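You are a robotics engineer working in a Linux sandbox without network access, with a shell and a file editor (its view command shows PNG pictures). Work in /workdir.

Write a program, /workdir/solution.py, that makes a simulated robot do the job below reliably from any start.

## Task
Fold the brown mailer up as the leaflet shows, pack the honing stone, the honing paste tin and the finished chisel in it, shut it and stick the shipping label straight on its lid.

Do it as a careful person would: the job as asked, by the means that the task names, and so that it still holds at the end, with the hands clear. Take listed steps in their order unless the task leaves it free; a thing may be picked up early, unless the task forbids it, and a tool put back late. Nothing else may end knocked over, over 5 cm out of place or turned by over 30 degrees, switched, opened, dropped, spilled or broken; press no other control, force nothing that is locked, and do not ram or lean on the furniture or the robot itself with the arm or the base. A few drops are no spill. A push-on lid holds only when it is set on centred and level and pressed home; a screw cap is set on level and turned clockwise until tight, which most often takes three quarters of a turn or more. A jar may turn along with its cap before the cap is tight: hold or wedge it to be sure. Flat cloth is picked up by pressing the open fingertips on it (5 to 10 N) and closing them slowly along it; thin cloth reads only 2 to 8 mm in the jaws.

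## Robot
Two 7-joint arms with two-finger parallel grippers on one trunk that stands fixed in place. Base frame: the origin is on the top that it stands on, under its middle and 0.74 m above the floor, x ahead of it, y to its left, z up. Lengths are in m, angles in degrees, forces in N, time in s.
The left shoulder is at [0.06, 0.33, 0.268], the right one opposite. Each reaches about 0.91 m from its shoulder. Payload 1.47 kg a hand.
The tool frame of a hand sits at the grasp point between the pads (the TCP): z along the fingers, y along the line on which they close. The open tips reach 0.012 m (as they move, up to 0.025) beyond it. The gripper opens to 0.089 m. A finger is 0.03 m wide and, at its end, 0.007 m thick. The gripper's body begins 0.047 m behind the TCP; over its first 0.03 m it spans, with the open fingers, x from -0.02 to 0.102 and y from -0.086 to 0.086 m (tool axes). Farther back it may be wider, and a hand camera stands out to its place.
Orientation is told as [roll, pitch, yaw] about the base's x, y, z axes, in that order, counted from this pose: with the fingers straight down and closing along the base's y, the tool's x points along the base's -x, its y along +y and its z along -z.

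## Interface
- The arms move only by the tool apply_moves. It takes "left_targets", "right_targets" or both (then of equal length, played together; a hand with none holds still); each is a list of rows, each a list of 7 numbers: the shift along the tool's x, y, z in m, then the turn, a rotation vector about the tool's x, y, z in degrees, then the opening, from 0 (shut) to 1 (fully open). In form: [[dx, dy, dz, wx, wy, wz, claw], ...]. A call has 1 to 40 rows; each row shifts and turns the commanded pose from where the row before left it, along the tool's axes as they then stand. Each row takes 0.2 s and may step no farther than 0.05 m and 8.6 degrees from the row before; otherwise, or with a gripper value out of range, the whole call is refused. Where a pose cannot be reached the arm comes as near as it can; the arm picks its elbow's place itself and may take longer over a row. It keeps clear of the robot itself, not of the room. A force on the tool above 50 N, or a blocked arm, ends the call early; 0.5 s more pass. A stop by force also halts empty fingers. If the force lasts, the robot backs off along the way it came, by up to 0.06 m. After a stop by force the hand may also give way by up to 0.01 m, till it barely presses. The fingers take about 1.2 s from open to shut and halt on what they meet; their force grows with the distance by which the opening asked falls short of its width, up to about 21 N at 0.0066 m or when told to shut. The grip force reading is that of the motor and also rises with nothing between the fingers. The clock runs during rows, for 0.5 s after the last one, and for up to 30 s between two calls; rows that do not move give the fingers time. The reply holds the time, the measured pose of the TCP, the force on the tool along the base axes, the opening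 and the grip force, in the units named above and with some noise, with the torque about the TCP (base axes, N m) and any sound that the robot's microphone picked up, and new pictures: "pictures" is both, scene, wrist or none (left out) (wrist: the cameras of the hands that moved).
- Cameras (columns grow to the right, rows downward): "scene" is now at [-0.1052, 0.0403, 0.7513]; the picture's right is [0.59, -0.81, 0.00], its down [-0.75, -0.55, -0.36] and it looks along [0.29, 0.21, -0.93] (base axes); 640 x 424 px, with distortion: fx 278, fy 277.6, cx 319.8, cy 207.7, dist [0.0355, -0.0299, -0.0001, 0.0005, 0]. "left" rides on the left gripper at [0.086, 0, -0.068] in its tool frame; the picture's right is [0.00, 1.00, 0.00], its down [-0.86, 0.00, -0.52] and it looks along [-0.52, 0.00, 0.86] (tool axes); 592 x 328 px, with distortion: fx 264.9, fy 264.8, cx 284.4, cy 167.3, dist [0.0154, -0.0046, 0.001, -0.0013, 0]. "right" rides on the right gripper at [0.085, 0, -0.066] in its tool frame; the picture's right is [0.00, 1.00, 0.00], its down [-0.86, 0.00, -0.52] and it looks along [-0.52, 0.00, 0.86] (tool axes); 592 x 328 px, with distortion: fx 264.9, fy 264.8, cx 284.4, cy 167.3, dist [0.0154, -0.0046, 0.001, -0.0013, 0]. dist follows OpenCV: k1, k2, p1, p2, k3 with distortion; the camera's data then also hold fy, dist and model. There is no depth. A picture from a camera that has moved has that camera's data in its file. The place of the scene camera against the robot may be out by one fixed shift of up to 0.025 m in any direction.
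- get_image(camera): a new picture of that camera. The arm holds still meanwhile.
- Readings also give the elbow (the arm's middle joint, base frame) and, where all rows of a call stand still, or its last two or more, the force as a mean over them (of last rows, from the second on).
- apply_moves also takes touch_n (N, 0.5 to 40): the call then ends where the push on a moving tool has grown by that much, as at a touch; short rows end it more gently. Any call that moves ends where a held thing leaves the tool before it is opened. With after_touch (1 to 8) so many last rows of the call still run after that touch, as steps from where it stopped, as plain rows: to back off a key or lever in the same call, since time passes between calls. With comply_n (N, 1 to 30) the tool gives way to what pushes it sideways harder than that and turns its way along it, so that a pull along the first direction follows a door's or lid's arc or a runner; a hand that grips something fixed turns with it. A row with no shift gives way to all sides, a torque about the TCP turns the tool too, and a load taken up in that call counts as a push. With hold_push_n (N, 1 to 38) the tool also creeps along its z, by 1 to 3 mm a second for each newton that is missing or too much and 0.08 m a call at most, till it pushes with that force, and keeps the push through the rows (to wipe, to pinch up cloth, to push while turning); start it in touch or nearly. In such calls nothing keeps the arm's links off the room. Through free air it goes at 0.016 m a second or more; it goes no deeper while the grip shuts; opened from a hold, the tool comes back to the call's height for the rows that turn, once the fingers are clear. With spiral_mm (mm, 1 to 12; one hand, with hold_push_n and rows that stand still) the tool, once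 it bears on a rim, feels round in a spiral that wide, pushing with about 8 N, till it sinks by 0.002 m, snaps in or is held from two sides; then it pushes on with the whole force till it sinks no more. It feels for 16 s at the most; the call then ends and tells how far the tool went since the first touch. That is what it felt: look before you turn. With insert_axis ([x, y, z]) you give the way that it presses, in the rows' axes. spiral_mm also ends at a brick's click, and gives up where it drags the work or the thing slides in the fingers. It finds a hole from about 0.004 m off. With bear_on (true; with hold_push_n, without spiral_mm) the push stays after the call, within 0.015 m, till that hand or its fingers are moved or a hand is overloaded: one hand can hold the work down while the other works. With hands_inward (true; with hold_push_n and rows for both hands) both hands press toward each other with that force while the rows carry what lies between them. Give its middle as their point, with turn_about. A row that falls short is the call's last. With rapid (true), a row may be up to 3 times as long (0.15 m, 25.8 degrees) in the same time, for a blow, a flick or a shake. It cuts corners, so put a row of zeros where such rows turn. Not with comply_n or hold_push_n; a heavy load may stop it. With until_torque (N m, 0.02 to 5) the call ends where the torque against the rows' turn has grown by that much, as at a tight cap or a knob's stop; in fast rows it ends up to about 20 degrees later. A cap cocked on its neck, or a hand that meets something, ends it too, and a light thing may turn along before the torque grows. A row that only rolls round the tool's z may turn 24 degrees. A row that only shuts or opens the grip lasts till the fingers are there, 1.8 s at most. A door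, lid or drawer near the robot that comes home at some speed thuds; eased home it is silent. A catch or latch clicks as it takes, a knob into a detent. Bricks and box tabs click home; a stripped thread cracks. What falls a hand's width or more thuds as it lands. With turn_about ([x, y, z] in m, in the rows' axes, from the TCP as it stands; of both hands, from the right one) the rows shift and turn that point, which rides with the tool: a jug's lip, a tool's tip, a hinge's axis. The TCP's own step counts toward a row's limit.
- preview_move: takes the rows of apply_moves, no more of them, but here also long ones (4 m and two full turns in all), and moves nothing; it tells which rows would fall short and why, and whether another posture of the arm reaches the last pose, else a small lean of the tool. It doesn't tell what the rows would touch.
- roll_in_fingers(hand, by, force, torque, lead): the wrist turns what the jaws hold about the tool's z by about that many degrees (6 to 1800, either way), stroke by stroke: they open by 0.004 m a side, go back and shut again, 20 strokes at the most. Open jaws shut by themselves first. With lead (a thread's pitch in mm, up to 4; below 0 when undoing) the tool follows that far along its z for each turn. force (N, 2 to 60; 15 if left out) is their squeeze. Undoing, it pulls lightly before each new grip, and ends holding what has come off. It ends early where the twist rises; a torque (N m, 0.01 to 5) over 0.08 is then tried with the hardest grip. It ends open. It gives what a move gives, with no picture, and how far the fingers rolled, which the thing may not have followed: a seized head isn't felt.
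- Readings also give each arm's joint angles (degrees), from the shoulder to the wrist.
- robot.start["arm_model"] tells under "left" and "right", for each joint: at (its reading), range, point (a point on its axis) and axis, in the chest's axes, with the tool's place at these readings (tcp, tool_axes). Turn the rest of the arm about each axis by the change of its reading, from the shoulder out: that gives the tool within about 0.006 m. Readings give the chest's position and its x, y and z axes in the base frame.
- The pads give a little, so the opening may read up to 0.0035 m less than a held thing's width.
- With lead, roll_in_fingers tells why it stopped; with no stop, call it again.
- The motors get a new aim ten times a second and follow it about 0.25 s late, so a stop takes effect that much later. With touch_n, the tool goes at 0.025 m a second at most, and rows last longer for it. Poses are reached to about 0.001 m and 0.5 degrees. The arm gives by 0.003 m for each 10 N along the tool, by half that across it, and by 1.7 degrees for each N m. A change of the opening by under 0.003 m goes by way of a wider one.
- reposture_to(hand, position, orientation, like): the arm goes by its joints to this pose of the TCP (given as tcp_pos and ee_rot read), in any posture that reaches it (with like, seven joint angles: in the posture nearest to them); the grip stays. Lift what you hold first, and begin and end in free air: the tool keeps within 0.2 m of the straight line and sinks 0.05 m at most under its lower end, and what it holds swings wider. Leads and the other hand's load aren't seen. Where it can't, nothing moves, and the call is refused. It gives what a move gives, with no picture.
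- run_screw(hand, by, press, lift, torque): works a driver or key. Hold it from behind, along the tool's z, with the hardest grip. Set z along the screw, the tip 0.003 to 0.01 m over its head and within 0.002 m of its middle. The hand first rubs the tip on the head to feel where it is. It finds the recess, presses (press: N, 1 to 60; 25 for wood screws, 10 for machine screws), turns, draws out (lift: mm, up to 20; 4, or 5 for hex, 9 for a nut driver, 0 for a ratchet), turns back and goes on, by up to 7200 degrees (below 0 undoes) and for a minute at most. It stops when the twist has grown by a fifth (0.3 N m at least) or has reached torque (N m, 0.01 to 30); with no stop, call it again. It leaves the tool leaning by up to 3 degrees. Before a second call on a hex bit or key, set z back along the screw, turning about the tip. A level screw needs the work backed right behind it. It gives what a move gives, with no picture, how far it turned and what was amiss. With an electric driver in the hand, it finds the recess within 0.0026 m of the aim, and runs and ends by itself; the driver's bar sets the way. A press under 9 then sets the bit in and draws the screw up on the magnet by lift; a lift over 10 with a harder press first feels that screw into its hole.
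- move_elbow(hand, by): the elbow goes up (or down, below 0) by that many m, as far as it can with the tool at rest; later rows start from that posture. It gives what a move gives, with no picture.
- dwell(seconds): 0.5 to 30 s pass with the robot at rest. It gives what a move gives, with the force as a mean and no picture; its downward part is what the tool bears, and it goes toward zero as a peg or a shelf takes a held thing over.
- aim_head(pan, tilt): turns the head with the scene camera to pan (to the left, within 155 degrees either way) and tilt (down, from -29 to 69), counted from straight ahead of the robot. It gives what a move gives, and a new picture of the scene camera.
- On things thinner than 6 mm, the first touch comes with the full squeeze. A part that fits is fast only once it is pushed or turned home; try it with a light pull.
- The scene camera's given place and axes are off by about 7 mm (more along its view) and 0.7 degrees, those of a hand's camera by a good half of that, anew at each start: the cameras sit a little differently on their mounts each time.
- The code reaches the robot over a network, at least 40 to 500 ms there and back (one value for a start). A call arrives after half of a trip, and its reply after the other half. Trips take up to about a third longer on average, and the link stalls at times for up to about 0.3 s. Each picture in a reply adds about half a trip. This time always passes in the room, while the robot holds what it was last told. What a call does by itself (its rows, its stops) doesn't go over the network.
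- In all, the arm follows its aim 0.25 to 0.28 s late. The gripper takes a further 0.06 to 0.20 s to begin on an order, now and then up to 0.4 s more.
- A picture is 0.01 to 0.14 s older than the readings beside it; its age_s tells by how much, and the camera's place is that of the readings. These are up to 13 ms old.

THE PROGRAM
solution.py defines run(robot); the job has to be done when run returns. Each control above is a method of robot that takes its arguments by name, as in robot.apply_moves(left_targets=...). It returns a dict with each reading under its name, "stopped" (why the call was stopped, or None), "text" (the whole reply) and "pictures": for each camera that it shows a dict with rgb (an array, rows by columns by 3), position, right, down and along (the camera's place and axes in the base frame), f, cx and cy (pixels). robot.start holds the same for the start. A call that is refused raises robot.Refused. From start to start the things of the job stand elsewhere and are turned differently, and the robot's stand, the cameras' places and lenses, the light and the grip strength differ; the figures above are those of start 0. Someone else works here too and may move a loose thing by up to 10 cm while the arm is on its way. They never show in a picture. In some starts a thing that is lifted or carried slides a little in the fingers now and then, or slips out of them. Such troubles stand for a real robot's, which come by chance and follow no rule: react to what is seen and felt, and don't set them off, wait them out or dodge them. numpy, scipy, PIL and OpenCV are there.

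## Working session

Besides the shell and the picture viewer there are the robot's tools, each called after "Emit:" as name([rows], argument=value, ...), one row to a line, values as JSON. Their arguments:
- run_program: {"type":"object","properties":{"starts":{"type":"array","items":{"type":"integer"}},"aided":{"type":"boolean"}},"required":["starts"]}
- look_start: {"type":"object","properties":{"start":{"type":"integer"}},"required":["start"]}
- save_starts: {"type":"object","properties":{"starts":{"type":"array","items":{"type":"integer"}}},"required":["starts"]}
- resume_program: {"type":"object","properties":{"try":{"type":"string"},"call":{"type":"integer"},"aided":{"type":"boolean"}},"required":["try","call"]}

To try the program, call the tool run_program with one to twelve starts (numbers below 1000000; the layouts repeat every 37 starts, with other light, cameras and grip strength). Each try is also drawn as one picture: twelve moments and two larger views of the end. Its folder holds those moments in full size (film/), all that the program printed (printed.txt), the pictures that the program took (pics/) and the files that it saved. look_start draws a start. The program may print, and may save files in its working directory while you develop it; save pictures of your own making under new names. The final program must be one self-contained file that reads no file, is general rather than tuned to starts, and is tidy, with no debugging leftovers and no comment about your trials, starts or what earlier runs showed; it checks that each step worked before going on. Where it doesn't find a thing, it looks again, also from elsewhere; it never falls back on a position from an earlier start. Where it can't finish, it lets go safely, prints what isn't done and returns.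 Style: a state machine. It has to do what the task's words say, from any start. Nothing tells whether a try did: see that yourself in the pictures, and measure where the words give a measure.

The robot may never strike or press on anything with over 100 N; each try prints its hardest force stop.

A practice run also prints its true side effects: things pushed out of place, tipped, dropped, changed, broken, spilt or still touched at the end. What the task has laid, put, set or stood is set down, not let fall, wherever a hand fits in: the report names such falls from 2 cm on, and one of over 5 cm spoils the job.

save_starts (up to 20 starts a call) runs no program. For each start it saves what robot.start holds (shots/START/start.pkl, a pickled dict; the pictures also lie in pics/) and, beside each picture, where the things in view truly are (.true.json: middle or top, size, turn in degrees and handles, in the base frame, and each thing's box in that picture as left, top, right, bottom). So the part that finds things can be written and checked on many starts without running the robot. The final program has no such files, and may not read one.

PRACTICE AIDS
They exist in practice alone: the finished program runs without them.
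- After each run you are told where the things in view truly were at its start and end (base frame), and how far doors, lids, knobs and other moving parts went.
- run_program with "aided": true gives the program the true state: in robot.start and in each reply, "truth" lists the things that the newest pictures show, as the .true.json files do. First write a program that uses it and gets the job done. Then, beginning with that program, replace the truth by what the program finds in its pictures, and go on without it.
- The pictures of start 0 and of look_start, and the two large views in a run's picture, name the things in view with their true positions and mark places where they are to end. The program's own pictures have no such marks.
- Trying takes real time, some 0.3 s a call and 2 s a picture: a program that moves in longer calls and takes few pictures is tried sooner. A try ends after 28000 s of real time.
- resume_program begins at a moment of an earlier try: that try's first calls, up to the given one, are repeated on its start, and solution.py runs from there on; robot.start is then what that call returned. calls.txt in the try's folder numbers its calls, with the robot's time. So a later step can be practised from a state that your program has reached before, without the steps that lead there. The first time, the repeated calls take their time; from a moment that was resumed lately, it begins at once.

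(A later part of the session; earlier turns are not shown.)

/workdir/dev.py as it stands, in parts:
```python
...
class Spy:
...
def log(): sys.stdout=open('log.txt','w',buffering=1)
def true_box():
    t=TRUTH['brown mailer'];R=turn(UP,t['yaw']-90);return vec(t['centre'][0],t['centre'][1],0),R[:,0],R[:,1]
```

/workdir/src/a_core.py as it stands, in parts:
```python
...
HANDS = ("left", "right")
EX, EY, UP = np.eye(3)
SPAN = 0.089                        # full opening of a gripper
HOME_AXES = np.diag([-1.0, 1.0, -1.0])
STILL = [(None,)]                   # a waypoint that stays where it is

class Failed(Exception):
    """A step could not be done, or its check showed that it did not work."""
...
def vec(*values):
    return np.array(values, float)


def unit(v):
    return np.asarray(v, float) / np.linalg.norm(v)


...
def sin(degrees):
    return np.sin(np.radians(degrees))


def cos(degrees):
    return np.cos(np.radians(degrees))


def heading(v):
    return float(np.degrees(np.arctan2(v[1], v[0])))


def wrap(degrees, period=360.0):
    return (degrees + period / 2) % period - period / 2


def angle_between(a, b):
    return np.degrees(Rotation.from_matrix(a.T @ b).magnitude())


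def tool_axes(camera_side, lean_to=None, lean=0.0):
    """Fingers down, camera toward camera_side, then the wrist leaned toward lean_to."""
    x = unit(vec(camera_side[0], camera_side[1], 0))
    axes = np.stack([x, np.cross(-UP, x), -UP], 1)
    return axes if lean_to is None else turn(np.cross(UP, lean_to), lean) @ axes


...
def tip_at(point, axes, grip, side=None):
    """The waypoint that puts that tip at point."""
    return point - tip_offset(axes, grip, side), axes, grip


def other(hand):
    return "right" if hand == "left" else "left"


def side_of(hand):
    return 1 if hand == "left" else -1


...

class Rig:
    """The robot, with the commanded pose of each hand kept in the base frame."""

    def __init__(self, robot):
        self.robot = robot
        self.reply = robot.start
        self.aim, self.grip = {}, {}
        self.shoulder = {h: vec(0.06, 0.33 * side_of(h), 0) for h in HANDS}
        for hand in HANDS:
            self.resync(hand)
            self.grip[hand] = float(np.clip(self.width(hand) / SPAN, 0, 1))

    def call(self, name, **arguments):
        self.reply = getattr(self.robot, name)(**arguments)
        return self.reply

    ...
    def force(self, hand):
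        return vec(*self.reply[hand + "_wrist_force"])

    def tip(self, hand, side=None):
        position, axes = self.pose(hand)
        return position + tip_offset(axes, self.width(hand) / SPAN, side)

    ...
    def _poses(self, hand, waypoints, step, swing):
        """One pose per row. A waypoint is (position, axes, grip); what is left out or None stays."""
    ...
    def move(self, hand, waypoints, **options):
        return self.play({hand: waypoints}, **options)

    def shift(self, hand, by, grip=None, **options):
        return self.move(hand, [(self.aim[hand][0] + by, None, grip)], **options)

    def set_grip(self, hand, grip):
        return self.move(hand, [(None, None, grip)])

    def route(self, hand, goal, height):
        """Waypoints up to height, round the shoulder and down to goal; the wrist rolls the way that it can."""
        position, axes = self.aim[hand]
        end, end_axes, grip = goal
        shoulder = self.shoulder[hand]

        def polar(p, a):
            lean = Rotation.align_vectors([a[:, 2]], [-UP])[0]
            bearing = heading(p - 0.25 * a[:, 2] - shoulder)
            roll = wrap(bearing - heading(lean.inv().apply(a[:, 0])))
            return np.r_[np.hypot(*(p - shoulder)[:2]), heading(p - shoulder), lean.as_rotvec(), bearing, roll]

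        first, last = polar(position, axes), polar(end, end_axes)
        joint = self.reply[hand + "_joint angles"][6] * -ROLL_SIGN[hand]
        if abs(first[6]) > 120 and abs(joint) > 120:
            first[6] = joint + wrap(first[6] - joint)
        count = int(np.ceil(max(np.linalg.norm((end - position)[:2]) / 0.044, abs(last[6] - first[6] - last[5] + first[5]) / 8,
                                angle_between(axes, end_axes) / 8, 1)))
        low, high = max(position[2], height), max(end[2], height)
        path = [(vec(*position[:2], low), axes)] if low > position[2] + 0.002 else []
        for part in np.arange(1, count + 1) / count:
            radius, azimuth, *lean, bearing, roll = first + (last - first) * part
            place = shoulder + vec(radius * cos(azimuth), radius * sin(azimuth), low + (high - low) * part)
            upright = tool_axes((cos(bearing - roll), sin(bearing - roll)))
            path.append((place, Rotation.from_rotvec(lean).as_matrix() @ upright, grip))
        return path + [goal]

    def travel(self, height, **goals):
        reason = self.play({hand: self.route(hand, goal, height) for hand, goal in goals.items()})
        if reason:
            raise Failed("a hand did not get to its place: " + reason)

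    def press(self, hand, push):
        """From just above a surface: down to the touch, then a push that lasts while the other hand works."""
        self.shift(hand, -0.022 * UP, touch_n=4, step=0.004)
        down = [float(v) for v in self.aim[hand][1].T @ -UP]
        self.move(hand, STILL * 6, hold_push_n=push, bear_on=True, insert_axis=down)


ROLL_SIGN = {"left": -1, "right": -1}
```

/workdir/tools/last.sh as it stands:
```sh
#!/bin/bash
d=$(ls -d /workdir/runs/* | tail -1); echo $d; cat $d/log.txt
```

Emit:
run_program(starts=[33,17], aided=true)

```text
start 33: the program crashed; ended at 4 s after 1 calls; force stops 0; side effects: none; picture: runs/016_start33/film.png
truly, at the start (base frame, m): brown mailer middle [0.321, 0.116, 0.002], turned 90.0 degrees; honing stone middle [0.418, -0.334, 0.009], turned -102.0 degrees; brown mailer inside top [0.317, 0.116, 0.003], turned 90.0 degrees; honing paste tin middle [0.411, -0.218, 0.009], turned -25.0 degrees; finished chisel middle [0.256, -0.209, 0.01], turned -154.0 degrees; shipping label middle [0.162, 0.565, 0.075], turned 71.0 degrees; brown mailer right front ear middle [0.412, 0.248, 0.002], turned to -0.0 degrees (shut 90.0, open 0.0); brown mailer right outer wall middle [0.321, 0.256, 0.002], turned to 0.0 degrees (shut 90.0, open 0.0); brown mailer right wall top middle [0.321, 0.29, 0.002], turned to 0.0 degrees (shut 90.0, open 0.0); brown mailer left inner wall middle [0.32, -0.094, 0.002], turned to 0.0 degrees (shut 90.0, open 0.0); brown mailer right inner wall middle [0.321, 0.325, 0.002], turned to 0.0 degrees (shut 90.0, open 0.0); brown mailer front wall middle [0.413, 0.115, 0.002], turned to 0.0 degrees (shut 90.0, open 0.0); brown mailer left wall top middle [0.32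, -0.059, 0.002], turned to 0.0 degrees (shut 90.0, open 0.0); brown mailer left front ear middle [0.412, -0.017, 0.002], turned to -0.0 degrees (shut 90.0, open 0.0); brown mailer right back ear middle [0.229, 0.248, 0.002], turned to 0.0 degrees (shut 90.0, open 0.0); brown mailer left outer wall middle [0.32, -0.024, 0.002], turned to 0.0 degrees (shut 90.0, open 0.0)
truly, at the end (base frame, m): brown mailer middle [0.321, 0.116, 0.002], turned 90.0 degrees; honing stone middle [0.418, -0.334, 0.009], turned -102.0 degrees; brown mailer inside top [0.317, 0.116, 0.003], turned 90.0 degrees; honing paste tin middle [0.411, -0.218, 0.009], turned -25.0 degrees; finished chisel middle [0.256, -0.209, 0.01], turned -154.0 degrees; brown mailer front wall middle [0.413, 0.115, 0.002], turned to 0.0 degrees (shut 90.0, open 0.0); brown mailer right front ear middle [0.412, 0.248, 0.002], turned to -0.0 degrees (shut 90.0, open 0.0); brown mailer back wall middle [0.227, 0.116, 0.002], turned to -0.0 degrees (shut 90.0, open 0.0); brown mailer left outer wall middle [0.32, -0.024, 0.002], turned to 0.0 degrees (shut 90.0, open 0.0); brown mailer left front ear middle [0.412, -0.017, 0.002], turned to -0.0 degrees (shut 90.0, open 0.0); brown mailer left back ear middle [0.229, -0.017, 0.002], turned to 0.0 degrees (shut 90.0, open 0.0); brown mailer left wall top middle [0.32, -0.059, 0.002], turned to 0.0 degrees (shut 90.0, open 0.0); brown mailer right outer wall middle [0.321, 0.256, 0.002], turned to 0.0 degrees (shut 90.0, open 0.0); brown mailer right wall top middle [0.321, 0.29, 0.002], turned to 0.0 degrees (shut 90.0, open 0.0); brown mailer left inner wall middle [0.32, -0.094, 0.002], turned to 0.0 degrees (shut 90.0, open 0.0); brown mailer right back ear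 middle [0.229, 0.248, 0.002], turned to 0.0 degrees (shut 90.0, open 0.0)
truly, parts that move: brown mailer right front ear turns from 90 (shut) to 0 (open) degrees: -0 at the start, -0 to -0 on the way, -0 at the end; brown mailer right outer wall turns from 90 (shut) to 0 (open) degrees: 0 at the start, 0 to 0 on the way, 0 at the end; brown mailer right wall top turns from 90 (shut) to 0 (open) degrees: 0 at the start, 0 to 0 on the way, 0 at the end; brown mailer left inner wall turns from 90 (shut) to 0 (open) degrees: 0 at the start, 0 to 0 on the way, 0 at the end; brown mailer right inner wall turns from 90 (shut) to 0 (open) degrees: 0 at the start, 0 to 0 on the way, 0 at the end; brown mailer front wall turns from 90 (shut) to 0 (open) degrees: 0 at the start, 0 to 0 on the way, 0 at the end; brown mailer left wall top turns from 90 (shut) to 0 (open) degrees: 0 at the start, 0 to 0 on the way, 0 at the end; brown mailer left front ear turns from 90 (shut) to 0 (open) degrees: -0 at the start, -0 to -0 on the way, -0 at the end
Traceback (most recent call last):
  File "solution.py", line 11, in run
    r.travel(0.15,**{h:tip_at(c-0.04*X+y0*Y+0.018*UP,RH,0),w:tip_at(H+(L+0.006)*X+0.012*UP,RW,g,X)})
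    ~~~~~~~~^^^^^^^^^^^^^^^^^^^^^^^^^^^^^^^^^^^^^^^^^^^^^^^^^^^^^^^^^^^^^^^^^^^^^^^^^^^^^^^^^^^^^^^^
  File "/workdir/src/a_core.py", line 197, in travel
    raise Failed("a hand did not get to its place: " + reason)
dev.Failed: a hand did not get to its place: out of reach

start 17: the program crashed; ended at 15 s after 7 calls; force stops 1, the hardest at 50 N; side effects: pk box is still touched; pk box front is still touched; picture: runs/016_start17/film.png
truly, at the start (base frame, m): brown mailer middle [0.175, 0.077, 0.002], turned 90.0 degrees; honing stone middle [0.254, -0.266, 0.009], turned -151.0 degrees; brown mailer inside top [0.171, 0.077, 0.003], turned 90.0 degrees; honing paste tin middle [0.24, -0.409, 0.009], turned -148.0 degrees; finished chisel middle [0.207, -0.193, 0.01], turned -176.0 degrees; shipping label middle [0.253, 0.489, 0.075], turned 66.0 degrees; brown mailer front wall middle [0.267, 0.077, 0.002], turned to 0.0 degrees (shut 90.0, open 0.0); brown mailer right front ear middle [0.266, 0.209, 0.002], turned to -0.0 degrees (shut 90.0, open 0.0); brown mailer left front ear middle [0.266, -0.056, 0.002], turned to -0.0 degrees (shut 90.0, open 0.0); brown mailer right outer wall middle [0.175, 0.217, 0.002], turned to 0.0 degrees (shut 90.0, open 0.0); brown mailer left inner wall middle [0.175, -0.133, 0.002], turned to 0.0 degrees (shut 90.0, open 0.0); brown mailer left wall top middle [0.175, -0.098, 0.002], turned to 0.0 degrees (shut 90.0, open 0.0); brown mailer right wall top middle [0.175, 0.251, 0.002], turned to 0.0 degrees (shut 90.0, open 0.0); brown mailer left outer wall middle [0.175, -0.063, 0.002], turned to 0.0 degrees (shut 90.0, open 0.0); brown mailer right inner wall middle [0.175, 0.286, 0.002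], turned to 0.0 degrees (shut 90.0, open 0.0); brown mailer back wall middle [0.081, 0.077, 0.002], turned to -0.0 degrees (shut 90.0, open 0.0)
truly, at the end (base frame, m): brown mailer middle [0.148, 0.078, 0.01], turned 90.0 degrees; honing stone middle [0.254, -0.266, 0.009], turned -151.0 degrees; brown mailer inside top [0.143, 0.078, 0.011], turned 90.0 degrees; honing paste tin middle [0.24, -0.409, 0.009], turned -148.0 degrees; finished chisel middle [0.207, -0.193, 0.01], turned -176.0 degrees; shipping label middle [0.253, 0.489, 0.075], turned 66.0 degrees; brown mailer front wall middle [0.237, 0.078, 0.031], turned to 14.8 degrees (shut 90.0, open 0.0); brown mailer back wall middle [0.055, 0.078, 0.002], turned to 8.1 degrees (shut 90.0, open 0.0); brown mailer right front ear middle [0.237, 0.21, 0.031], turned to 0.0 degrees (shut 90.0, open 0.0); brown mailer right outer wall middle [0.148, 0.218, 0.011], turned to 0.9 degrees (shut 90.0, open 0.0); brown mailer right back ear middle [0.057, 0.211, 0.002], turned to 0.1 degrees (shut 90.0, open 0.0); brown mailer right wall top middle [0.148, 0.253, 0.011], turned to -0.0 degrees (shut 90.0, open 0.0); brown mailer lid middle [-0.036, 0.078, 0.002], turned to 0.1 degrees (shut 90.0, open 0.0); brown mailer left outer wall middle [0.147, -0.062, 0.011], turned to 0.8 degrees (shut 90.0, open 0.0); brown mailer left front ear middle [0.236, -0.055, 0.031], turned to 0.0 degrees (shut 90.0, open 0.0); brown mailer left back ear middle [0.056, -0.054, 0.002], turned to 0.0 degrees (shut 90.0, open 0.0)
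truly, parts that move: brown mailer front wall turns from 90 (shut) to 0 (open) degrees: 0 at the start, 0 to 14.8 on the way, 14.8 at the end; brown mailer right front ear turns from 90 (shut) to 0 (open) degrees: -0 at the start, -0 to -0 on the way, 0 at the end; brown mailer left front ear turns from 90 (shut) to 0 (open) degrees: -0 at the start, -0 to -0 on the way, 0 at the end; brown mailer right outer wall turns from 90 (shut) to 0 (open) degrees: 0 at the start, 0 to 0.9 on the way, 0.9 at the end; brown mailer left inner wall turns from 90 (shut) to 0 (open) degrees: 0 at the start, 0 to 0 on the way, 0 at the end; brown mailer left wall top turns from 90 (shut) to 0 (open) degrees: 0 at the start, 0 to 0 on the way, 0 at the end; brown mailer right wall top turns from 90 (shut) to 0 (open) degrees: 0 at the start, 0 to 0 on the way, -0 at the end; brown mailer left outer wall turns from 90 (shut) to 0 (open) degrees: 0 at the start, 0 to 0.8 on the way, 0.8 at the end
Traceback (most recent call last):
  File "solution.py", line 18, in run
    pic(w)
    ~~~^^^
  File "solution.py", line 5, in <lambda>
    pic=lambda c:r.call('get_image',camera=c)
                 ~~~~~~^^^^^^^^^^^^^^^^^^^^^^
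  File "/workdir/src/a_core.py", line 98, in call
    self.reply = getattr(self.robot, name)(**arguments)
                 ~~~~~~~~~~~~~~~~~~~~~~~~~^^^^^^^^^^^^^
  File "/workdir/dev.py", line 22, in g
    o=f"#{s.n} {rep['time_s']:.0f}s {'<'.join(names[:2])} {name if name!='apply_moves' else ''}"
                ~~~^^^^^^^^^^
KeyError: 'time_s'
```

```bash
cd /workdir; cat runs/016*/log.txt runs/017*/log.txt
```

```text
#1 4s travel:195  l[287.5 107.5  39.2] F=[-0.6, -0.2, -0.3] w=40.2 T=[-0.03, -0.01, 0.0] q=[ 127  -84  -88  149  -79   85 -175] r[132.5  97.7  40.1] F=[0.7, 0.3, -0.9] w=0.0 T=[0.02, 0.02, -0.01] q=[  76   11   -3  142 -105    4   -2] {}[([0.175, 0.077, 0.002], 90.0, 0)] 
#2 6s press:201  r[130.1  96.9  29.3] F=[0.6, -1.0, 1.1] w=0.0 T=[0.05, 0.0, -0.03] q=[  75   14   -1  141 -111    5    4] {}[([0.175, 0.077, 0.002], 90.0, 0)] stopped in row 5 (right hand): touch
#3 8s press:203  r[130.5  96.9  27.6] F=[1.2, -9.4, 27.7] w=0.0 T=[-0.03, 0.22, 0.08] q=[  74   14    0  140 -116    5    9] {}[([0.175, 0.077, 0.002], 90.0, 0)] 
#4 10s   l[287.9 107.9  26.7] F=[0.9, -0.4, 0.9] w=40.2 T=[-0.01, 0.01, -0.01] q=[ 127  -84  -90  149  -81   84 -175] {}[([0.175, 0.077, 0.002], 90.0, 0)] stopped in row 7 (left hand): touch
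tip [ 0.0688  0.0009 -0.001 ]
#5 11s   l[277.6 107.9  26.6] F=[-0.5, 0.0, 0.5] w=40.2 T=[0.0, 0.02, -0.02] q=[ 127  -83  -90  151  -81   83 -173] {}[([0.171, 0.078, 0.002], 90.0, 0)] stops so far: 1, the hardest at 50 N | stopped in row 5 (right hand): the force on the tool passed its limit at 50 N (the readings are from after the stop); the commanded pose is now the measured one
tip [ 0.0587  0.001  -0.0009]
#6 14s   l[246.4 107.8  68.5] F=[11.2, -0.1, 0.9] w=42.6 T=[0.05, -0.32, -0.11] q=[ 126  -82  -81  155  -73   85 -169] {'front': 14.8, 'back': 8.1}[([0.148, 0.078, 0.01], 90.0, 8)] stops so far: 1, the hardest at 50 N
tip [0.0292 0.001  0.0414]
#1 4s travel:195  l[432.1 161.8 172. ] F=[0.4, -0.1, 0.7] w=40.5 T=[-0.06, -0.01, 0.0] q=[ 142 -111  -53  122  -84  132 -175] r[326.2  82.2 174.9] F=[-0.8, -0.7, 1.0] w=0.0 T=[0.01, 0.0, 0.0] q=[ 100   -6  -44  140   -3   22 -121] {}[([0.321, 0.116, 0.002], 90.0, 0)] left hand out of reach, approached as far as the arm can: row 11 (row 11: joint 7 at its end (1 is at the shoulder); short by 0.011 m and 5.0 degrees)cat: 'runs/017*/log.txt': No such file or directory
```

View /workdir/runs/016_start17/film.png

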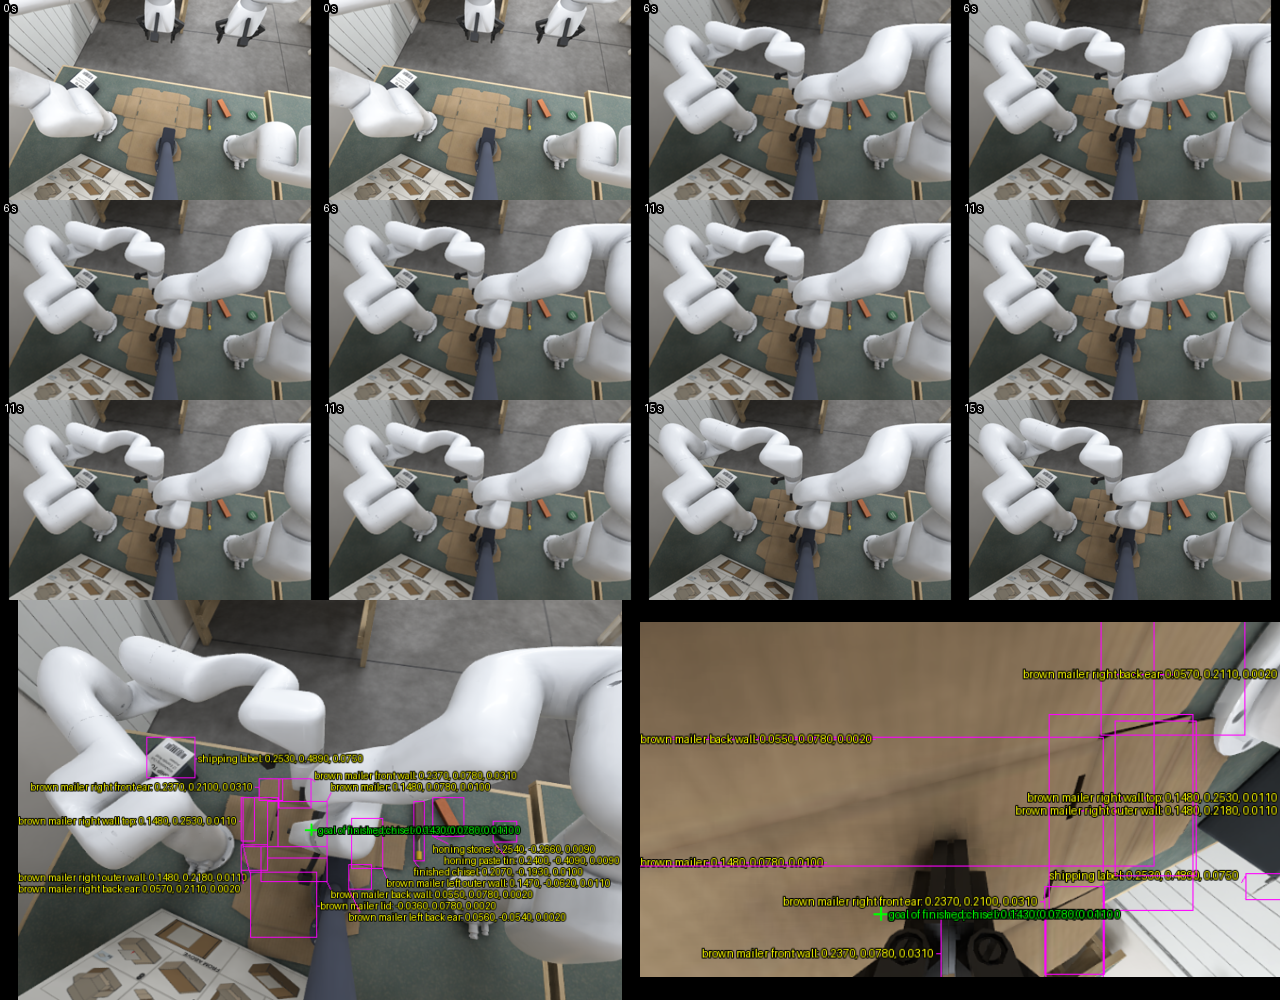

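```bash
cd /workdir && python3 - <<'EOF'
s=open('src/a_core.py').read()
s=s.replace('* -ROLL_SIGN[hand]','* -side_of(hand)').replace('\n\nROLL_SIGN = {"left": -1, "right": -1}\n','')
open('src/a_core.py','w').write(s)
s=open('dev.py').read()
s=s.replace("{rep['time_s']:.0f}s","{rep.get('time_s',0):.0f}s")
open('dev.py','w').write(s)
EOF
cat > solution.py <<'EOF'
import sys; sys.path.insert(0,'/workdir')
from dev import *
def run(robot):
    log();r=Rig(Spy(robot));t0=time.time()
    pic=lambda c:r.call('get_image',camera=c)
    c,X,Y=true_box()
    w='left' if c[1]>0 else 'right';h=other(w);s=side_of(w);y0=0.03*s
    RH=tool_axes(s*Y);cam=-s*Y
    RW=tool_axes(cam,X,6);g=0.45
    H=c+0.0615*X+y0*Y+0.0015*UP;L=0.063
    r.travel(0.15,**{h:tip_at(c-0.035*X+y0*Y+0.015*UP,RH,0),w:tip_at(H+(L+0.006)*X+0.012*UP,RW,g,X)})
    r.press(h,26)
    r.shift(w,-0.02*UP,touch_n=2,step=0.003);print('tip',r.tip(w,X)-H)
    N=9
    r.move(w,[(r.aim[w][0]-X*0.003-UP*0.001,)]+STILL*5,hold_push_n=N,insert_axis=[float(v) for v in RW.T@-X]);print('tip',r.tip(w,X)-H)
    arc=lambda a,rad:rad*(X*cos(a)+UP*sin(a))
    p=r.aim[w][0]
    r.move(w,[(p+arc(a,L-.001)-arc(0,L-.001),) for a in np.linspace(0,48,9)[1:]],hold_push_n=N,insert_axis=[float(v) for v in RW.T@-arc(15,1)]);print('tip',r.tip(w,X)-H)
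    pic(w)
    def held(a,g=0,rad=0.030): return tip_at(H+arc(a,rad),tool_axes(cam,X,90-a),g)
    r.move(w,[tip_at(H+arc(52,0.056),tool_axes(cam,X,14),g,X),tip_at(H+arc(58,0.044),tool_axes(cam,X,22),g,X),tip_at(H+arc(62,0.030),tool_axes(cam,X,25),g,X)],step=0.01);pic(w)
    r.move(w,[held(65,0.2)],step=0.004);r.set_grip(w,0);pic(w)
    r.shift(h,0.05*UP)
    r.travel(0.15,**{h:(vec(0.3,-0.35*s,0.25),tool_axes(EX),0)})
    r.move(w,[held(a) for a in (70,75,80,85)])
    d=vec(0.33-c[0],0,0)
    if d[0]>0.02:
        r.shift(w,d,step=0.015);H=H+d;pic('scene')
    a0=85
    for A in (110,125,135,145):
        r.move(w,[held(a) for a in np.linspace(a0,A,int(abs(A-a0)/5)+2)[1:]]+STILL*2);pic(w)
        a1=A-50
        r.move(w,[held(a) for a in np.linspace(A,a1,10)[1:]]+STILL*2);pic(w)
        r.set_grip(w,0.7);pic(w)
        r.set_grip(w,0);a0=a1
    r.set_grip(w,0.5);r.shift(w,0.1*UP);pic('scene');print(time.time()-t0)
EOF
```

```text
(no output)
```

Emit:
run_program(starts=[17], aided=true)

```text
start 17: the program crashed; ended at 3 s after 1 calls; force stops 1, the hardest at 78 N; side effects: none; picture: runs/017_start17/film.png
truly, at the start (base frame, m): brown mailer middle [0.175, 0.077, 0.002], turned 90.0 degrees; honing stone middle [0.254, -0.266, 0.009], turned -151.0 degrees; brown mailer inside top [0.171, 0.077, 0.003], turned 90.0 degrees; honing paste tin middle [0.24, -0.409, 0.009], turned -148.0 degrees; finished chisel middle [0.207, -0.193, 0.01], turned -176.0 degrees; shipping label middle [0.253, 0.489, 0.075], turned 66.0 degrees; brown mailer front wall middle [0.267, 0.077, 0.002], turned to 0.0 degrees (shut 90.0, open 0.0); brown mailer right front ear middle [0.266, 0.209, 0.002], turned to -0.0 degrees (shut 90.0, open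 0.0); brown mailer left front ear middle [0.266, -0.056, 0.002], turned to -0.0 degrees (shut 90.0, open 0.0); brown mailer right outer wall middle [0.175, 0.217, 0.002], turned to 0.0 degrees (shut 90.0, open 0.0); brown mailer left inner wall middle [0.175, -0.133, 0.002], turned to 0.0 degrees (shut 90.0, open 0.0); brown mailer left wall top middle [0.175, -0.098, 0.002], turned to 0.0 degrees (shut 90.0, open 0.0); brown mailer right wall top middle [0.175, 0.251, 0.002], turned to 0.0 degrees (shut 90.0, open 0.0); brown mailer left outer wall middle [0.175, -0.063, 0.002], turned to 0.0 degrees (shut 90.0, open 0.0); brown mailer right inner wall middle [0.175, 0.286, 0.002], turned to 0.0 degrees (shut 90.0, open 0.0); brown mailer back wall middle [0.081, 0.077, 0.002], turned to -0.0 degrees (shut 90.0, open 0.0)
truly, at the end (base frame, m): brown mailer middle [0.175, 0.077, 0.002], turned 90.0 degrees; honing stone middle [0.254, -0.266, 0.009], turned -151.0 degrees; brown mailer inside top [0.171, 0.077, 0.003], turned 90.0 degrees; honing paste tin middle [0.24, -0.409, 0.009], turned -148.0 degrees; finished chisel middle [0.207, -0.193, 0.01], turned -176.0 degrees; shipping label middle [0.253, 0.489, 0.075], turned 66.0 degrees; brown mailer left front ear middle [0.266, -0.056, 0.002], turned to -0.0 degrees (shut 90.0, open 0.0); brown mailer front wall middle [0.267, 0.077, 0.002], turned to 0.0 degrees (shut 90.0, open 0.0); brown mailer right front ear middle [0.266, 0.209, 0.002], turned to -0.0 degrees (shut 90.0, open 0.0); brown mailer left outer wall middle [0.175, -0.063, 0.002], turned to 0.0 degrees (shut 90.0, open 0.0); brown mailer left wall top middle [0.175, -0.098, 0.002], turned to 0.0 degrees (shut 90.0, open 0.0); brown mailer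 left inner wall middle [0.175, -0.133, 0.002], turned to 0.0 degrees (shut 90.0, open 0.0); brown mailer right outer wall middle [0.175, 0.217, 0.002], turned to 0.0 degrees (shut 90.0, open 0.0); brown mailer right wall top middle [0.175, 0.251, 0.002], turned to 0.0 degrees (shut 90.0, open 0.0); brown mailer right inner wall middle [0.175, 0.286, 0.002], turned to 0.0 degrees (shut 90.0, open 0.0); brown mailer left back ear middle [0.083, -0.056, 0.002], turned to 0.0 degrees (shut 90.0, open 0.0)
truly, parts that move: brown mailer front wall turns from 90 (shut) to 0 (open) degrees: 0 at the start, 0 to 0 on the way, 0 at the end; brown mailer right front ear turns from 90 (shut) to 0 (open) degrees: -0 at the start, -0 to -0 on the way, -0 at the end; brown mailer left front ear turns from 90 (shut) to 0 (open) degrees: -0 at the start, -0 to -0 on the way, -0 at the end; brown mailer right outer wall turns from 90 (shut) to 0 (open) degrees: 0 at the start, 0 to 0 on the way, 0 at the end; brown mailer left inner wall turns from 90 (shut) to 0 (open) degrees: 0 at the start, 0 to 0 on the way, 0 at the end; brown mailer left wall top turns from 90 (shut) to 0 (open) degrees: 0 at the start, 0 to 0 on the way, 0 at the end; brown mailer right wall top turns from 90 (shut) to 0 (open) degrees: 0 at the start, 0 to 0 on the way, 0 at the end; brown mailer left outer wall turns from 90 (shut) to 0 (open) degrees: 0 at the start, 0 to 0 on the way, 0 at the end
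Traceback (most recent call last):
  File "solution.py", line 11, in run
    r.travel(0.15,**{h:tip_at(c-0.035*X+y0*Y+0.015*UP,RH,0),w:tip_at(H+(L+0.006)*X+0.012*UP,RW,g,X)})
    ~~~~~~~~^^^^^^^^^^^^^^^^^^^^^^^^^^^^^^^^^^^^^^^^^^^^^^^^^^^^^^^^^^^^^^^^^^^^^^^^^^^^^^^^^^^^^^^^^
  File "/workdir/src/a_core.py", line 197, in travel
    raise Failed("a hand did not get to its place: " + reason)
dev.Failed: a hand did not get to its place: stopped in row 8 (left hand): the force on the tool passed its limit at 78 N (the readings are from after the stop) (hand on the other arm); the commanded pose is now the measured one
```

```bash
cd /workdir; tools/last.sh
```

```text
/workdir/runs/017_start17
#1 3s travel:195  l[329.4 118.3 225.6] F=[-2.1, -0.7, -0.6] w=40.2 T=[0.04, -0.14, 0.03] q=[  59  -27  -21  142   -5   63 -100] r[335.6 -30.1 214.6] F=[0.0, -0.1, -0.6] w=0.0 T=[0.04, -0.03, -0.04] q=[ 82 -15 -35 133  -4  58 -86] {}[([0.175, 0.077, 0.002], 90.0, 0)] stops so far: 1, the hardest at 78 N | stopped in row 8 (left hand): the force on the tool passed its limit at 78 N (the readings are from after the stop) (hand on the other arm); the commanded pose is now the measured one
```

```bash
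cd /workdir && python3 - <<'EOF'
s=open('src/a_core.py').read()
a=s.index('    def route(self');b=s.index('    def press(self')
new='''    def route(self, hand, goal, height, via=None):
        """Waypoints up to height, round the shoulder and down to goal. The wrist rolls the way that
        its last joint allows: all along the way, or at the place via."""
        position, axes = self.aim[hand]
        shoulder = SHOULDER[hand]

        def polar(place, tool):
            lean = Rotation.align_vectors([tool[:, 2]], [-UP])[0]
            bearing = heading(place - 0.25 * tool[:, 2] - shoulder)
            roll = wrap(bearing - heading(lean.inv().apply(tool[:, 0])))
            return vec(np.hypot(*(place - shoulder)[:2]), heading(place - shoulder), max(place[2], height),
                       *lean.as_rotvec(), bearing, roll)

        def pose(radius, azimuth, z, lean_x, lean_y, lean_z, bearing, roll):
            place = vec(shoulder[0] + radius * cos(azimuth), shoulder[1] + radius * sin(azimuth), z)
            upright = tool_axes((cos(bearing - roll), sin(bearing - roll)))
            return place, Rotation.from_rotvec((lean_x, lean_y, lean_z)).as_matrix() @ upright

        stops = [polar(position, axes), polar(*goal[:2])]
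        joint = -side_of(hand) * self.reply[hand + "_joint angles"][6]
        if abs(stops[0][7]) > 120 and abs(joint) > 120:
            stops[0][7] = joint + wrap(stops[0][7] - joint)
        if via is not None:
            place = polar(via, HOME_AXES)[:7]
            stops[1:1] = [np.r_[place, stops[0][7]], np.r_[place, stops[1][7]]]
        path = [(*pose(*stops[0]), self.grip[hand])] if position[2] < height - 0.002 else []
        for first, last in zip(stops, stops[1:]):
            (p, a), (q, b) = pose(*first), pose(*last)
            roll = abs(last[7] - first[7] - last[6] + first[6]) + np.degrees(np.linalg.norm((last - first)[3:6])) / 2
            rows = int(np.ceil(max(np.linalg.norm(q - p) / 0.042, roll / 8, angle_between(a, b) / 8, 1)))
            path += [(*pose(*(first + (last - first) * part / rows)), goal[2]) for part in range(1, rows + 1)]
        return path + [goal]

    def clearance(self, hand, path):
        """The least gap to the other arm along a path."""
        centres, radii = arm_balls(other(hand), *self.aim[other(hand)], self.grip[other(hand)])
        gaps = []
        for pose in self._poses(hand, path, 0.03, 12):
            own, own_radii = arm_balls(hand, *pose)
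            gaps.append((np.linalg.norm(own[:, None] - centres, axis=2) - own_radii[:, None] - radii).min())
        return min(gaps)

    def travel(self, hand, goal, height):
        """Brings a hand to goal through free air, by a way that keeps clear of the other arm."""
        needed = min(0.02, *(self.clearance(hand, [pose]) - 0.004 for pose in [(None,)]), self.gap_at(hand, goal) - 0.004)
        for via in (None, self.aim[hand][0], goal[0], PARK[hand]):
            path = self.route(hand, goal, height, via)
            if self.clearance(hand, path) >= max(needed, 0):
                reason = self.move(hand, path)
                if reason:
                    raise Failed("a hand did not get to its place: " + reason)
                return
        raise Failed("the other arm is in the way")

    def gap_at(self, hand, pose):
        centres, radii = arm_balls(other(hand), *self.aim[other(hand)], self.grip[other(hand)])
        own, own_radii = arm_balls(hand, *pose)
        return (np.linalg.norm(own[:, None] - centres, axis=2) - own_radii[:, None] - radii).min()

    def park(self, hand, height=0.2):
        self.travel(hand, (PARK[hand], tool_axes(EX), self.grip[hand]), height)

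'''
s=s[:a]+new+s[b:]
a=s.index('    def clearance(self');b=s.index('    def travel(self')
s=s[:a]+s[b:]
s=s.replace('''        needed = min(0.02, *(self.clearance(hand, [pose]) - 0.004 for pose in [(None,)]), self.gap_at(hand, goal) - 0.004)
''','''        ends = min(self.gap_at(hand, (*self.aim[hand], self.grip[hand])), self.gap_at(hand, goal))
        needed = np.clip(ends - 0.005, 0, 0.02)
''').replace("if self.clearance(hand, path) >= max(needed, 0):","if min(self.gap_at(hand, pose) for pose in self._poses(hand, path, 0.03, 12)) >= needed:")
s=s.replace('''        self.shoulder = {h: vec(0.06, 0.33 * side_of(h), 0) for h in HANDS}
''','')
s=s.replace('''STILL = [(None,)] ''','''SHOULDER = {"left": np.array([0.06, 0.33, 0.268]), "right": np.array([0.06, -0.33, 0.268])}
PARK = {"left": np.array([0.36, 0.48, 0.24]), "right": np.array([0.36, -0.48, 0.24])}
STILL = [(None,)] ''')
s=s.replace('''class Rig:''','''def arm_balls(hand, position, axes, grip):
    """Balls (centres, radii) that enclose a hand, its wrist and its forearm, the elbow being up."""
    half = grip * SPAN / 2
    pairs = [(0, half + 0.004, 0.012, 0.017), (0, half + 0.009, -0.015, 0.017), (0, half + 0.035, -0.045, 0.02),
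             (0, 0.022, -0.07, 0.038), (0, 0.018, -0.125, 0.04)]
    balls = np.array(pairs + [(x, -y, z, r) for x, y, z, r in pairs]
                     + [(-0.04, 0, -0.1, 0.027), (0.094, 0, -0.082, 0.03), (0.06, 0, -0.105, 0.015),
                        (0, 0, -0.175, 0.048), (0, 0, -0.235, 0.055)])
    knee = position - 0.247 * axes[:, 2]
    outward = (knee - SHOULDER[hand]) * vec(1, 1, 0)
    wrist = knee - 0.076 * unit(outward - axes[:, 2] * (outward @ axes[:, 2]))
    reach = wrist - SHOULDER[hand]
    length = np.clip(np.linalg.norm(reach), 0.13, 0.64)
    along = (0.298 ** 2 - 0.351 ** 2 + length ** 2) / (2 * length)
    upward = unit(UP - unit(reach) * unit(reach)[2])
    elbow = SHOULDER[hand] + unit(reach) * along + upward * np.sqrt(0.298 ** 2 - along ** 2)
    forearm = wrist + np.outer((0, 0.2, 0.4, 0.7, 1), elbow - wrist)
    return np.vstack([position + balls[:, :3] @ axes.T, forearm]), np.r_[balls[:, 3], 0.06, 0.055, 0.055, 0.06, 0.065]


class Rig:''')
open('src/a_core.py','w').write(s)
s=open('solution.py').read()
s=s.replace("""    r.travel(0.15,**{h:tip_at(c-0.035*X+y0*Y+0.015*UP,RH,0),w:tip_at(H+(L+0.006)*X+0.012*UP,RW,g,X)})
""","""    r.travel(w,(PARK[w],RW,g),0.2)
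    r.travel(h,tip_at(c-0.035*X+y0*Y+0.015*UP,RH,0),0.15)
    goal=tip_at(H+(L+0.006)*X+0.012*UP,RW,g,X);print('gap',r.gap_at(w,goal))
    r.travel(w,goal,0.06)
""").replace("r.travel(0.15,**{h:(vec(0.3,-0.35*s,0.25),tool_axes(EX),0)})","r.park(h,0.1)")
open('solution.py','w').write(s)
EOF
cat > /tmp/a.py <<'EOF'
import sys; sys.path.insert(0,'/workdir')
from dev import *
c,X,Y=vec(.175,.077,0),EX,EY;s=1;y0=.03;H=c+0.0615*X+y0*Y
def gap(a,b):
    A,ra=arm_balls('left',*a);B,rb=arm_balls('right',*b);D=(np.linalg.norm(A[:,None]-B,axis=2)-ra[:,None]-rb);return D.min().round(3),np.unravel_index(D.argmin(),D.shape)
hh=tip_at(c-0.035*X+y0*Y,tool_axes(s*Y),0)
for a,r,l in((0,.069,6),(48,.063,6),(52,.056,14),(58,.044,22),(62,.03,25)): print(gap(tip_at(H+r*(X*cos(a)+UP*sin(a)),tool_axes(-Y,X,l),.45,X),hh))
EOF
python3 /tmp/a.py
```

```text
(np.float64(0.014), (np.int64(15), np.int64(14)))
(np.float64(-0.001), (np.int64(2), np.int64(4)))
(np.float64(0.0), (np.int64(2), np.int64(4)))
(np.float64(0.001), (np.int64(2), np.int64(4)))
(np.float64(-0.002), (np.int64(2), np.int64(3)))
```

```bash
cd /workdir && sed -i 's/c-0.035\*X+y0\*Y+0.015\*UP/c-0.048*X+y0*Y+0.015*UP/; s/RH=tool_axes(s\*Y);/RH=tool_axes(s*Y,-X,6);/' solution.py
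```

```text
(no output)
```

Emit:
run_program(starts=[17], aided=true)

```text
start 17: the program crashed; ended at 26 s after 15 calls; force stops 0; side effects: none; picture: runs/018_start17/film.png
truly, at the start (base frame, m): brown mailer middle [0.175, 0.077, 0.002], turned 90.0 degrees; honing stone middle [0.254, -0.266, 0.009], turned -151.0 degrees; brown mailer inside top [0.171, 0.077, 0.003], turned 90.0 degrees; honing paste tin middle [0.24, -0.409, 0.009], turned -148.0 degrees; finished chisel middle [0.207, -0.193, 0.01], turned -176.0 degrees; shipping label middle [0.253, 0.489, 0.075], turned 66.0 degrees; brown mailer front wall middle [0.267, 0.077, 0.002], turned to 0.0 degrees (shut 90.0, open 0.0); brown mailer right front ear middle [0.266, 0.209, 0.002], turned to -0.0 degrees (shut 90.0, open 0.0); brown mailer left front ear middle [0.266, -0.056, 0.002], turned to -0.0 degrees (shut 90.0, open 0.0); brown mailer right outer wall middle [0.175, 0.217, 0.002], turned to 0.0 degrees (shut 90.0, open 0.0); brown mailer left inner wall middle [0.175, -0.133, 0.002], turned to 0.0 degrees (shut 90.0, open 0.0); brown mailer left wall top middle [0.175, -0.098, 0.002], turned to 0.0 degrees (shut 90.0, open 0.0); brown mailer right wall top middle [0.175, 0.251, 0.002], turned to 0.0 degrees (shut 90.0, open 0.0); brown mailer left outer wall middle [0.175, -0.063, 0.002], turned to 0.0 degrees (shut 90.0, open 0.0); brown mailer right inner wall middle [0.175, 0.286, 0.002], turned to 0.0 degrees (shut 90.0, open 0.0); brown mailer back wall middle [0.081, 0.077, 0.002], turned to -0.0 degrees (shut 90.0, open 0.0)
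truly, at the end (base frame, m): brown mailer middle [0.173, 0.079, 0.002], turned 90.0 degrees; honing stone middle [0.254, -0.266, 0.009], turned -151.0 degrees; brown mailer inside top [0.169, 0.079, 0.003], turned 90.0 degrees; honing paste tin middle [0.24, -0.409, 0.009], turned -148.0 degrees; finished chisel middle [0.207, -0.193, 0.01], turned -176.0 degrees; shipping label middle [0.253, 0.489, 0.075], turned 66.0 degrees; brown mailer front wall middle [0.266, 0.078, 0.006], turned to 7.8 degrees (shut 90.0, open 0.0); brown mailer back wall middle [0.08, 0.079, 0.002], turned to 0.0 degrees (shut 90.0, open 0.0); brown mailer right front ear middle [0.265, 0.211, 0.006], turned to -0.0 degrees (shut 90.0, open 0.0); brown mailer right back ear middle [0.082, 0.212, 0.002], turned to 0.1 degrees (shut 90.0, open 0.0); brown mailer right outer wall middle [0.174, 0.219, 0.002], turned to 0.6 degrees (shut 90.0, open 0.0); brown mailer lid middle [-0.011, 0.08, 0.002], turned to 0.1 degrees (shut 90.0, open 0.0); brown mailer right wall top middle [0.174, 0.254, 0.002], turned to -0.0 degrees (shut 90.0, open 0.0); brown mailer left front ear middle [0.264, -0.054, 0.006], turned to -0.0 degrees (shut 90.0, open 0.0); brown mailer right lid wing middle [-0.012, 0.2, 0.002], turned to 0.0 degrees (shut 90.0, open 0.0); brown mailer left back ear middle [0.081, -0.053, 0.002], turned to 0.0 degrees (shut 90.0, open 0.0)
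truly, parts that move: brown mailer front wall turns from 90 (shut) to 0 (open) degrees: 0 at the start, 0 to 7.8 on the way, 7.8 at the end; brown mailer right front ear turns from 90 (shut) to 0 (open) degrees: -0 at the start, -0 to -0 on the way, -0 at the end; brown mailer left front ear turns from 90 (shut) to 0 (open) degrees: -0 at the start, -0 to -0 on the way, -0 at the end; brown mailer right outer wall turns from 90 (shut) to 0 (open) degrees: 0 at the start, 0 to 0.6 on the way, 0.6 at the end; brown mailer left inner wall turns from 90 (shut) to 0 (open) degrees: 0 at the start, 0 to 0 on the way, 0 at the end; brown mailer left wall top turns from 90 (shut) to 0 (open) degrees: 0 at the start, 0 to 0 on the way, 0 at the end; brown mailer right wall top turns from 90 (shut) to 0 (open) degrees: 0 at the start, 0 to 0 on the way, -0 at the end; brown mailer left outer wall turns from 90 (shut) to 0 (open) degrees: 0 at the start, 0 to 0 on the way, 0 at the end
Traceback (most recent call last):
  File "solution.py", line 27, in run
    r.park(h,0.1)
    ~~~~~~^^^^^^^
  File "/workdir/src/a_core.py", line 240, in park
    self.travel(hand, (PARK[hand], tool_axes(EX), self.grip[hand]), height)
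    ~~~~~~~~~~~^^^^^^^^^^^^^^^^^^^^^^^^^^^^^^^^^^^^^^^^^^^^^^^^^^^^^^^^^^^^
  File "/workdir/src/a_core.py", line 232, in travel
    raise Failed("the other arm is in the way")
dev.Failed: the other arm is in the way
```

```bash
cd /workdir; tools/last.sh
```

```text
/workdir/runs/018_start17
#1 3s travel:228  l[361.  480.2 242.4] F=[-0.8, -0.3, 0.1] w=40.2 T=[-0.02, -0.04, 0.0] q=[   8  -25  -28  135  -14   74 -103] {}[([0.175, 0.077, 0.002], 90.0, 0)] 
#2 7s travel:228  r[126.6 109.   40.1] F=[0.0, 0.1, -0.4] w=0.1 T=[-0.02, -0.01, -0.01] q=[ 95  14 -12 135  -6  31  -1] {}[([0.175, 0.077, 0.002], 90.0, 0)] 
gap 0.04325441152028107
#3 10s travel:228  l[286.8 109.6  40.6] F=[0.8, -0.3, 0.0] w=40.2 T=[0.0, -0.02, -0.03] q=[ 36  -3   7 156   9  32 -55] {}[([0.175, 0.077, 0.002], 90.0, 0)] 
#4 12s press:244  r[124.8 108.1  27.4] F=[-0.6, 0.8, 1.7] w=0.1 T=[-0.03, 0.0, 0.0] q=[ 95  16 -11 135  -6  28  -1] {}[([0.175, 0.077, 0.002], 90.0, 0)] stopped in row 6 (right hand): touch
#5 14s press:246  r[125.1 109.   26.9] F=[-1.6, -9.9, 24.8] w=0.1 T=[-0.26, 0.01, 0.0] q=[ 95  16 -11 135  -6  28  -1] {}[([0.175, 0.077, 0.002], 90.0, 0)] 
#6 16s   l[287.5 109.2  26.7] F=[-0.8, -0.1, -0.1] w=40.2 T=[-0.01, -0.03, 0.02] q=[ 36   0   7 156   9  28 -55] {}[([0.175, 0.077, 0.002], 90.0, 0)] stopped in row 7 (left hand): touch
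tip [ 0.0685  0.0021 -0.001 ]
#7 18s   l[279.4 109.6  27. ] F=[9.2, 2.1, -0.9] w=41.7 T=[0.06, -0.2, -0.02] q=[ 36  -1   8 158   9  27 -54] {}[([0.174, 0.078, 0.002], 90.0, 0)] 
tip [ 0.0614  0.0025 -0.0004]
#8 20s   l[257.1 109.9  72.3] F=[0.5, -0.2, 0.1] w=40.1 T=[0.03, -0.03, 0.01] q=[ 38 -14   9 160  10  38 -52] {'front': 7.7}[([0.173, 0.079, 0.002], 90.0, 0)] 
tip [0.038  0.0028 0.0446]
#9 0s  get_image {'front': 7.7}[([0.173, 0.079, 0.002], 90.0, 0)] taken
#10 21s   l[243.3 106.7  59.4] F=[0.0, 0.4, -1.0] w=40.1 T=[-0.01, 0.01, -0.01] q=[ 37  -1   4 149  20  53 -65] {'front': 7.7}[([0.173, 0.079, 0.002], 90.0, 0)] 
#11 0s  get_image {'front': 7.7}[([0.173, 0.079, 0.002], 90.0, 0)] taken
#12 23s   l[259.7 105.8  52. ] F=[-0.5, -0.1, 0.2] w=18.0 T=[0.02, 0.02, -0.01] q=[ 36   3   3 146  19  53 -66] {'front': 7.7}[([0.173, 0.079, 0.002], 90.0, 0)] 
#13 24s set_grip:186  l[259.5 105.7  52. ] F=[0.6, -0.3, -0.1] w=0.2 T=[0.04, 0.02, 0.0] q=[ 36   2   3 146  19  53 -66] {'front': 7.7}[([0.173, 0.079, 0.002], 90.0, 0)] 
#14 0s  get_image {'front': 7.7}[([0.173, 0.079, 0.002], 90.0, 0)] taken
#15 26s   r[124.  109.2  65. ] F=[-0.3, -0.6, 0.4] w=0.1 T=[0.02, 0.01, 0.01] q=[ 94  11 -11 134  -7  35   0] {'front': 7.8}[([0.173, 0.079, 0.002], 90.0, 0)] 
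```

```bash
cd /workdir && python3 - <<'EOF'
s=open('src/a_core.py').read()
s=s.replace('needed = np.clip(ends - 0.005, 0, 0.02)','needed = min(ends - 0.005, 0.02)')
a=s.index('    def press(self')
s=s[:a]+'''    def push(self, hand, waypoints, direction, force, **options):
        """Runs waypoints while the hand keeps up a force along direction."""
        axis = [float(v) for v in self.aim[hand][1].T @ unit(direction)]
        return self.move(hand, waypoints, hold_push_n=force, insert_axis=axis, **options)

    def press(self, hand, force):
        """From just above a surface: down to the touch, then a push that lasts while the other hand works."""
        if not self.shift(hand, -0.025 * UP, touch_n=4, step=0.005):
            raise Failed("nothing was felt under the holding hand")
        self.push(hand, STILL * 4, -UP, force, bear_on=True)
        ease = self.force(hand) * vec(1, 1, 0) / 6000
        self.push(hand, [(self.aim[hand][0] + ease,)] + STILL * 2, -UP, force, bear_on=True)
'''
open('src/a_core.py','w').write(s)
EOF
cat > solution.py <<'EOF'
import sys; sys.path.insert(0,'/workdir')
from dev import *
def run(robot):
    log();r=Rig(Spy(robot));t0=time.time()
    pic=lambda c:r.call('get_image',camera=c)
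    c,X,Y=true_box()
    w='left' if c[1]>0 else 'right';h=other(w);s=side_of(w);y0=0.03*s
    RH=tool_axes(s*Y,-X,6);cam=-s*Y
    RW=tool_axes(cam,X,6);g=0.45
    H=c+0.0615*X+y0*Y+0.0015*UP;L=0.063
    r.travel(w,(PARK[w],RW,g),0.2)
    r.travel(h,tip_at(c-0.048*X+y0*Y+0.015*UP,RH,0),0.15)
    goal=tip_at(H+(L+0.006)*X+0.012*UP,RW,g,X)
    r.travel(w,goal,0.06)
    r.press(h,26)
    r.shift(w,-0.02*UP,touch_n=2,step=0.004);z0=r.tip(w,X)[2];print('tip',r.tip(w,X)-H)
    N=11
    r.push(w,[(r.aim[w][0]-X*0.003-UP*0.001,)]+STILL*5,-X,N);print('tip',r.tip(w,X)-H)
    arc=lambda a,rad:rad*(X*cos(a)+UP*sin(a))
    p=r.aim[w][0];H=H+X*((r.tip(w,X)-H)@X-L+0.001)
    r.push(w,[(p+arc(a,L-.001)-arc(0,L-.001),) for a in np.linspace(0,28,5)[1:]],-arc(12,1),N);print('tip',r.tip(w,X)-H)
    R2=tool_axes(cam,X,25)
    lo=H+UP*(z0+0.003-H[2])
    r.move(w,[tip_at(H+arc(20,L+0.014),tool_axes(cam,X,12),g,X),tip_at(lo+X*(L+0.008),R2,g,X)])
    def under(a,d): return tip_at(H+arc(a,L)+arc(a-90,0.0015)+d*R2[:,2],R2,g,X)
    r.move(w,[tip_at(lo+X*(L-0.002),R2,g,X)]+STILL,step=0.005)
    for ws in ([under(14,0.007),under(22,0.008)],[under(30,0.010),under(40,0.014)],[under(50,0.021),under(58,0.028),under(63,0.033)]): r.move(w,ws,step=0.01)
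    def held(a,g=0,rad=0.030): return tip_at(H+arc(a,rad),tool_axes(cam,X,90-a),g)
    r.move(w,[held(65,0.2)],step=0.004);r.set_grip(w,0)
    r.shift(h,0.05*UP)
    r.park(h,0.1)
    r.move(w,[held(a) for a in (70,75,80,85)])
    d=vec(0.33-c[0],0,0)
    if d[0]>0.02:
        r.shift(w,d,step=0.015);H=H+d;pic('scene')
    a0=85
    for A in (110,125,135,145):
        r.move(w,[held(a) for a in np.linspace(a0,A,int(abs(A-a0)/5)+2)[1:]]+STILL*2);pic(w)
        a1=A-50
        r.move(w,[held(a) for a in np.linspace(A,a1,10)[1:]]+STILL*2)
        r.set_grip(w,0.7);pic(w)
        r.set_grip(w,0);a0=a1
    r.set_grip(w,0.5);r.shift(w,0.1*UP);pic('scene');print(time.time()-t0)
EOF
```

```text
(no output)
```

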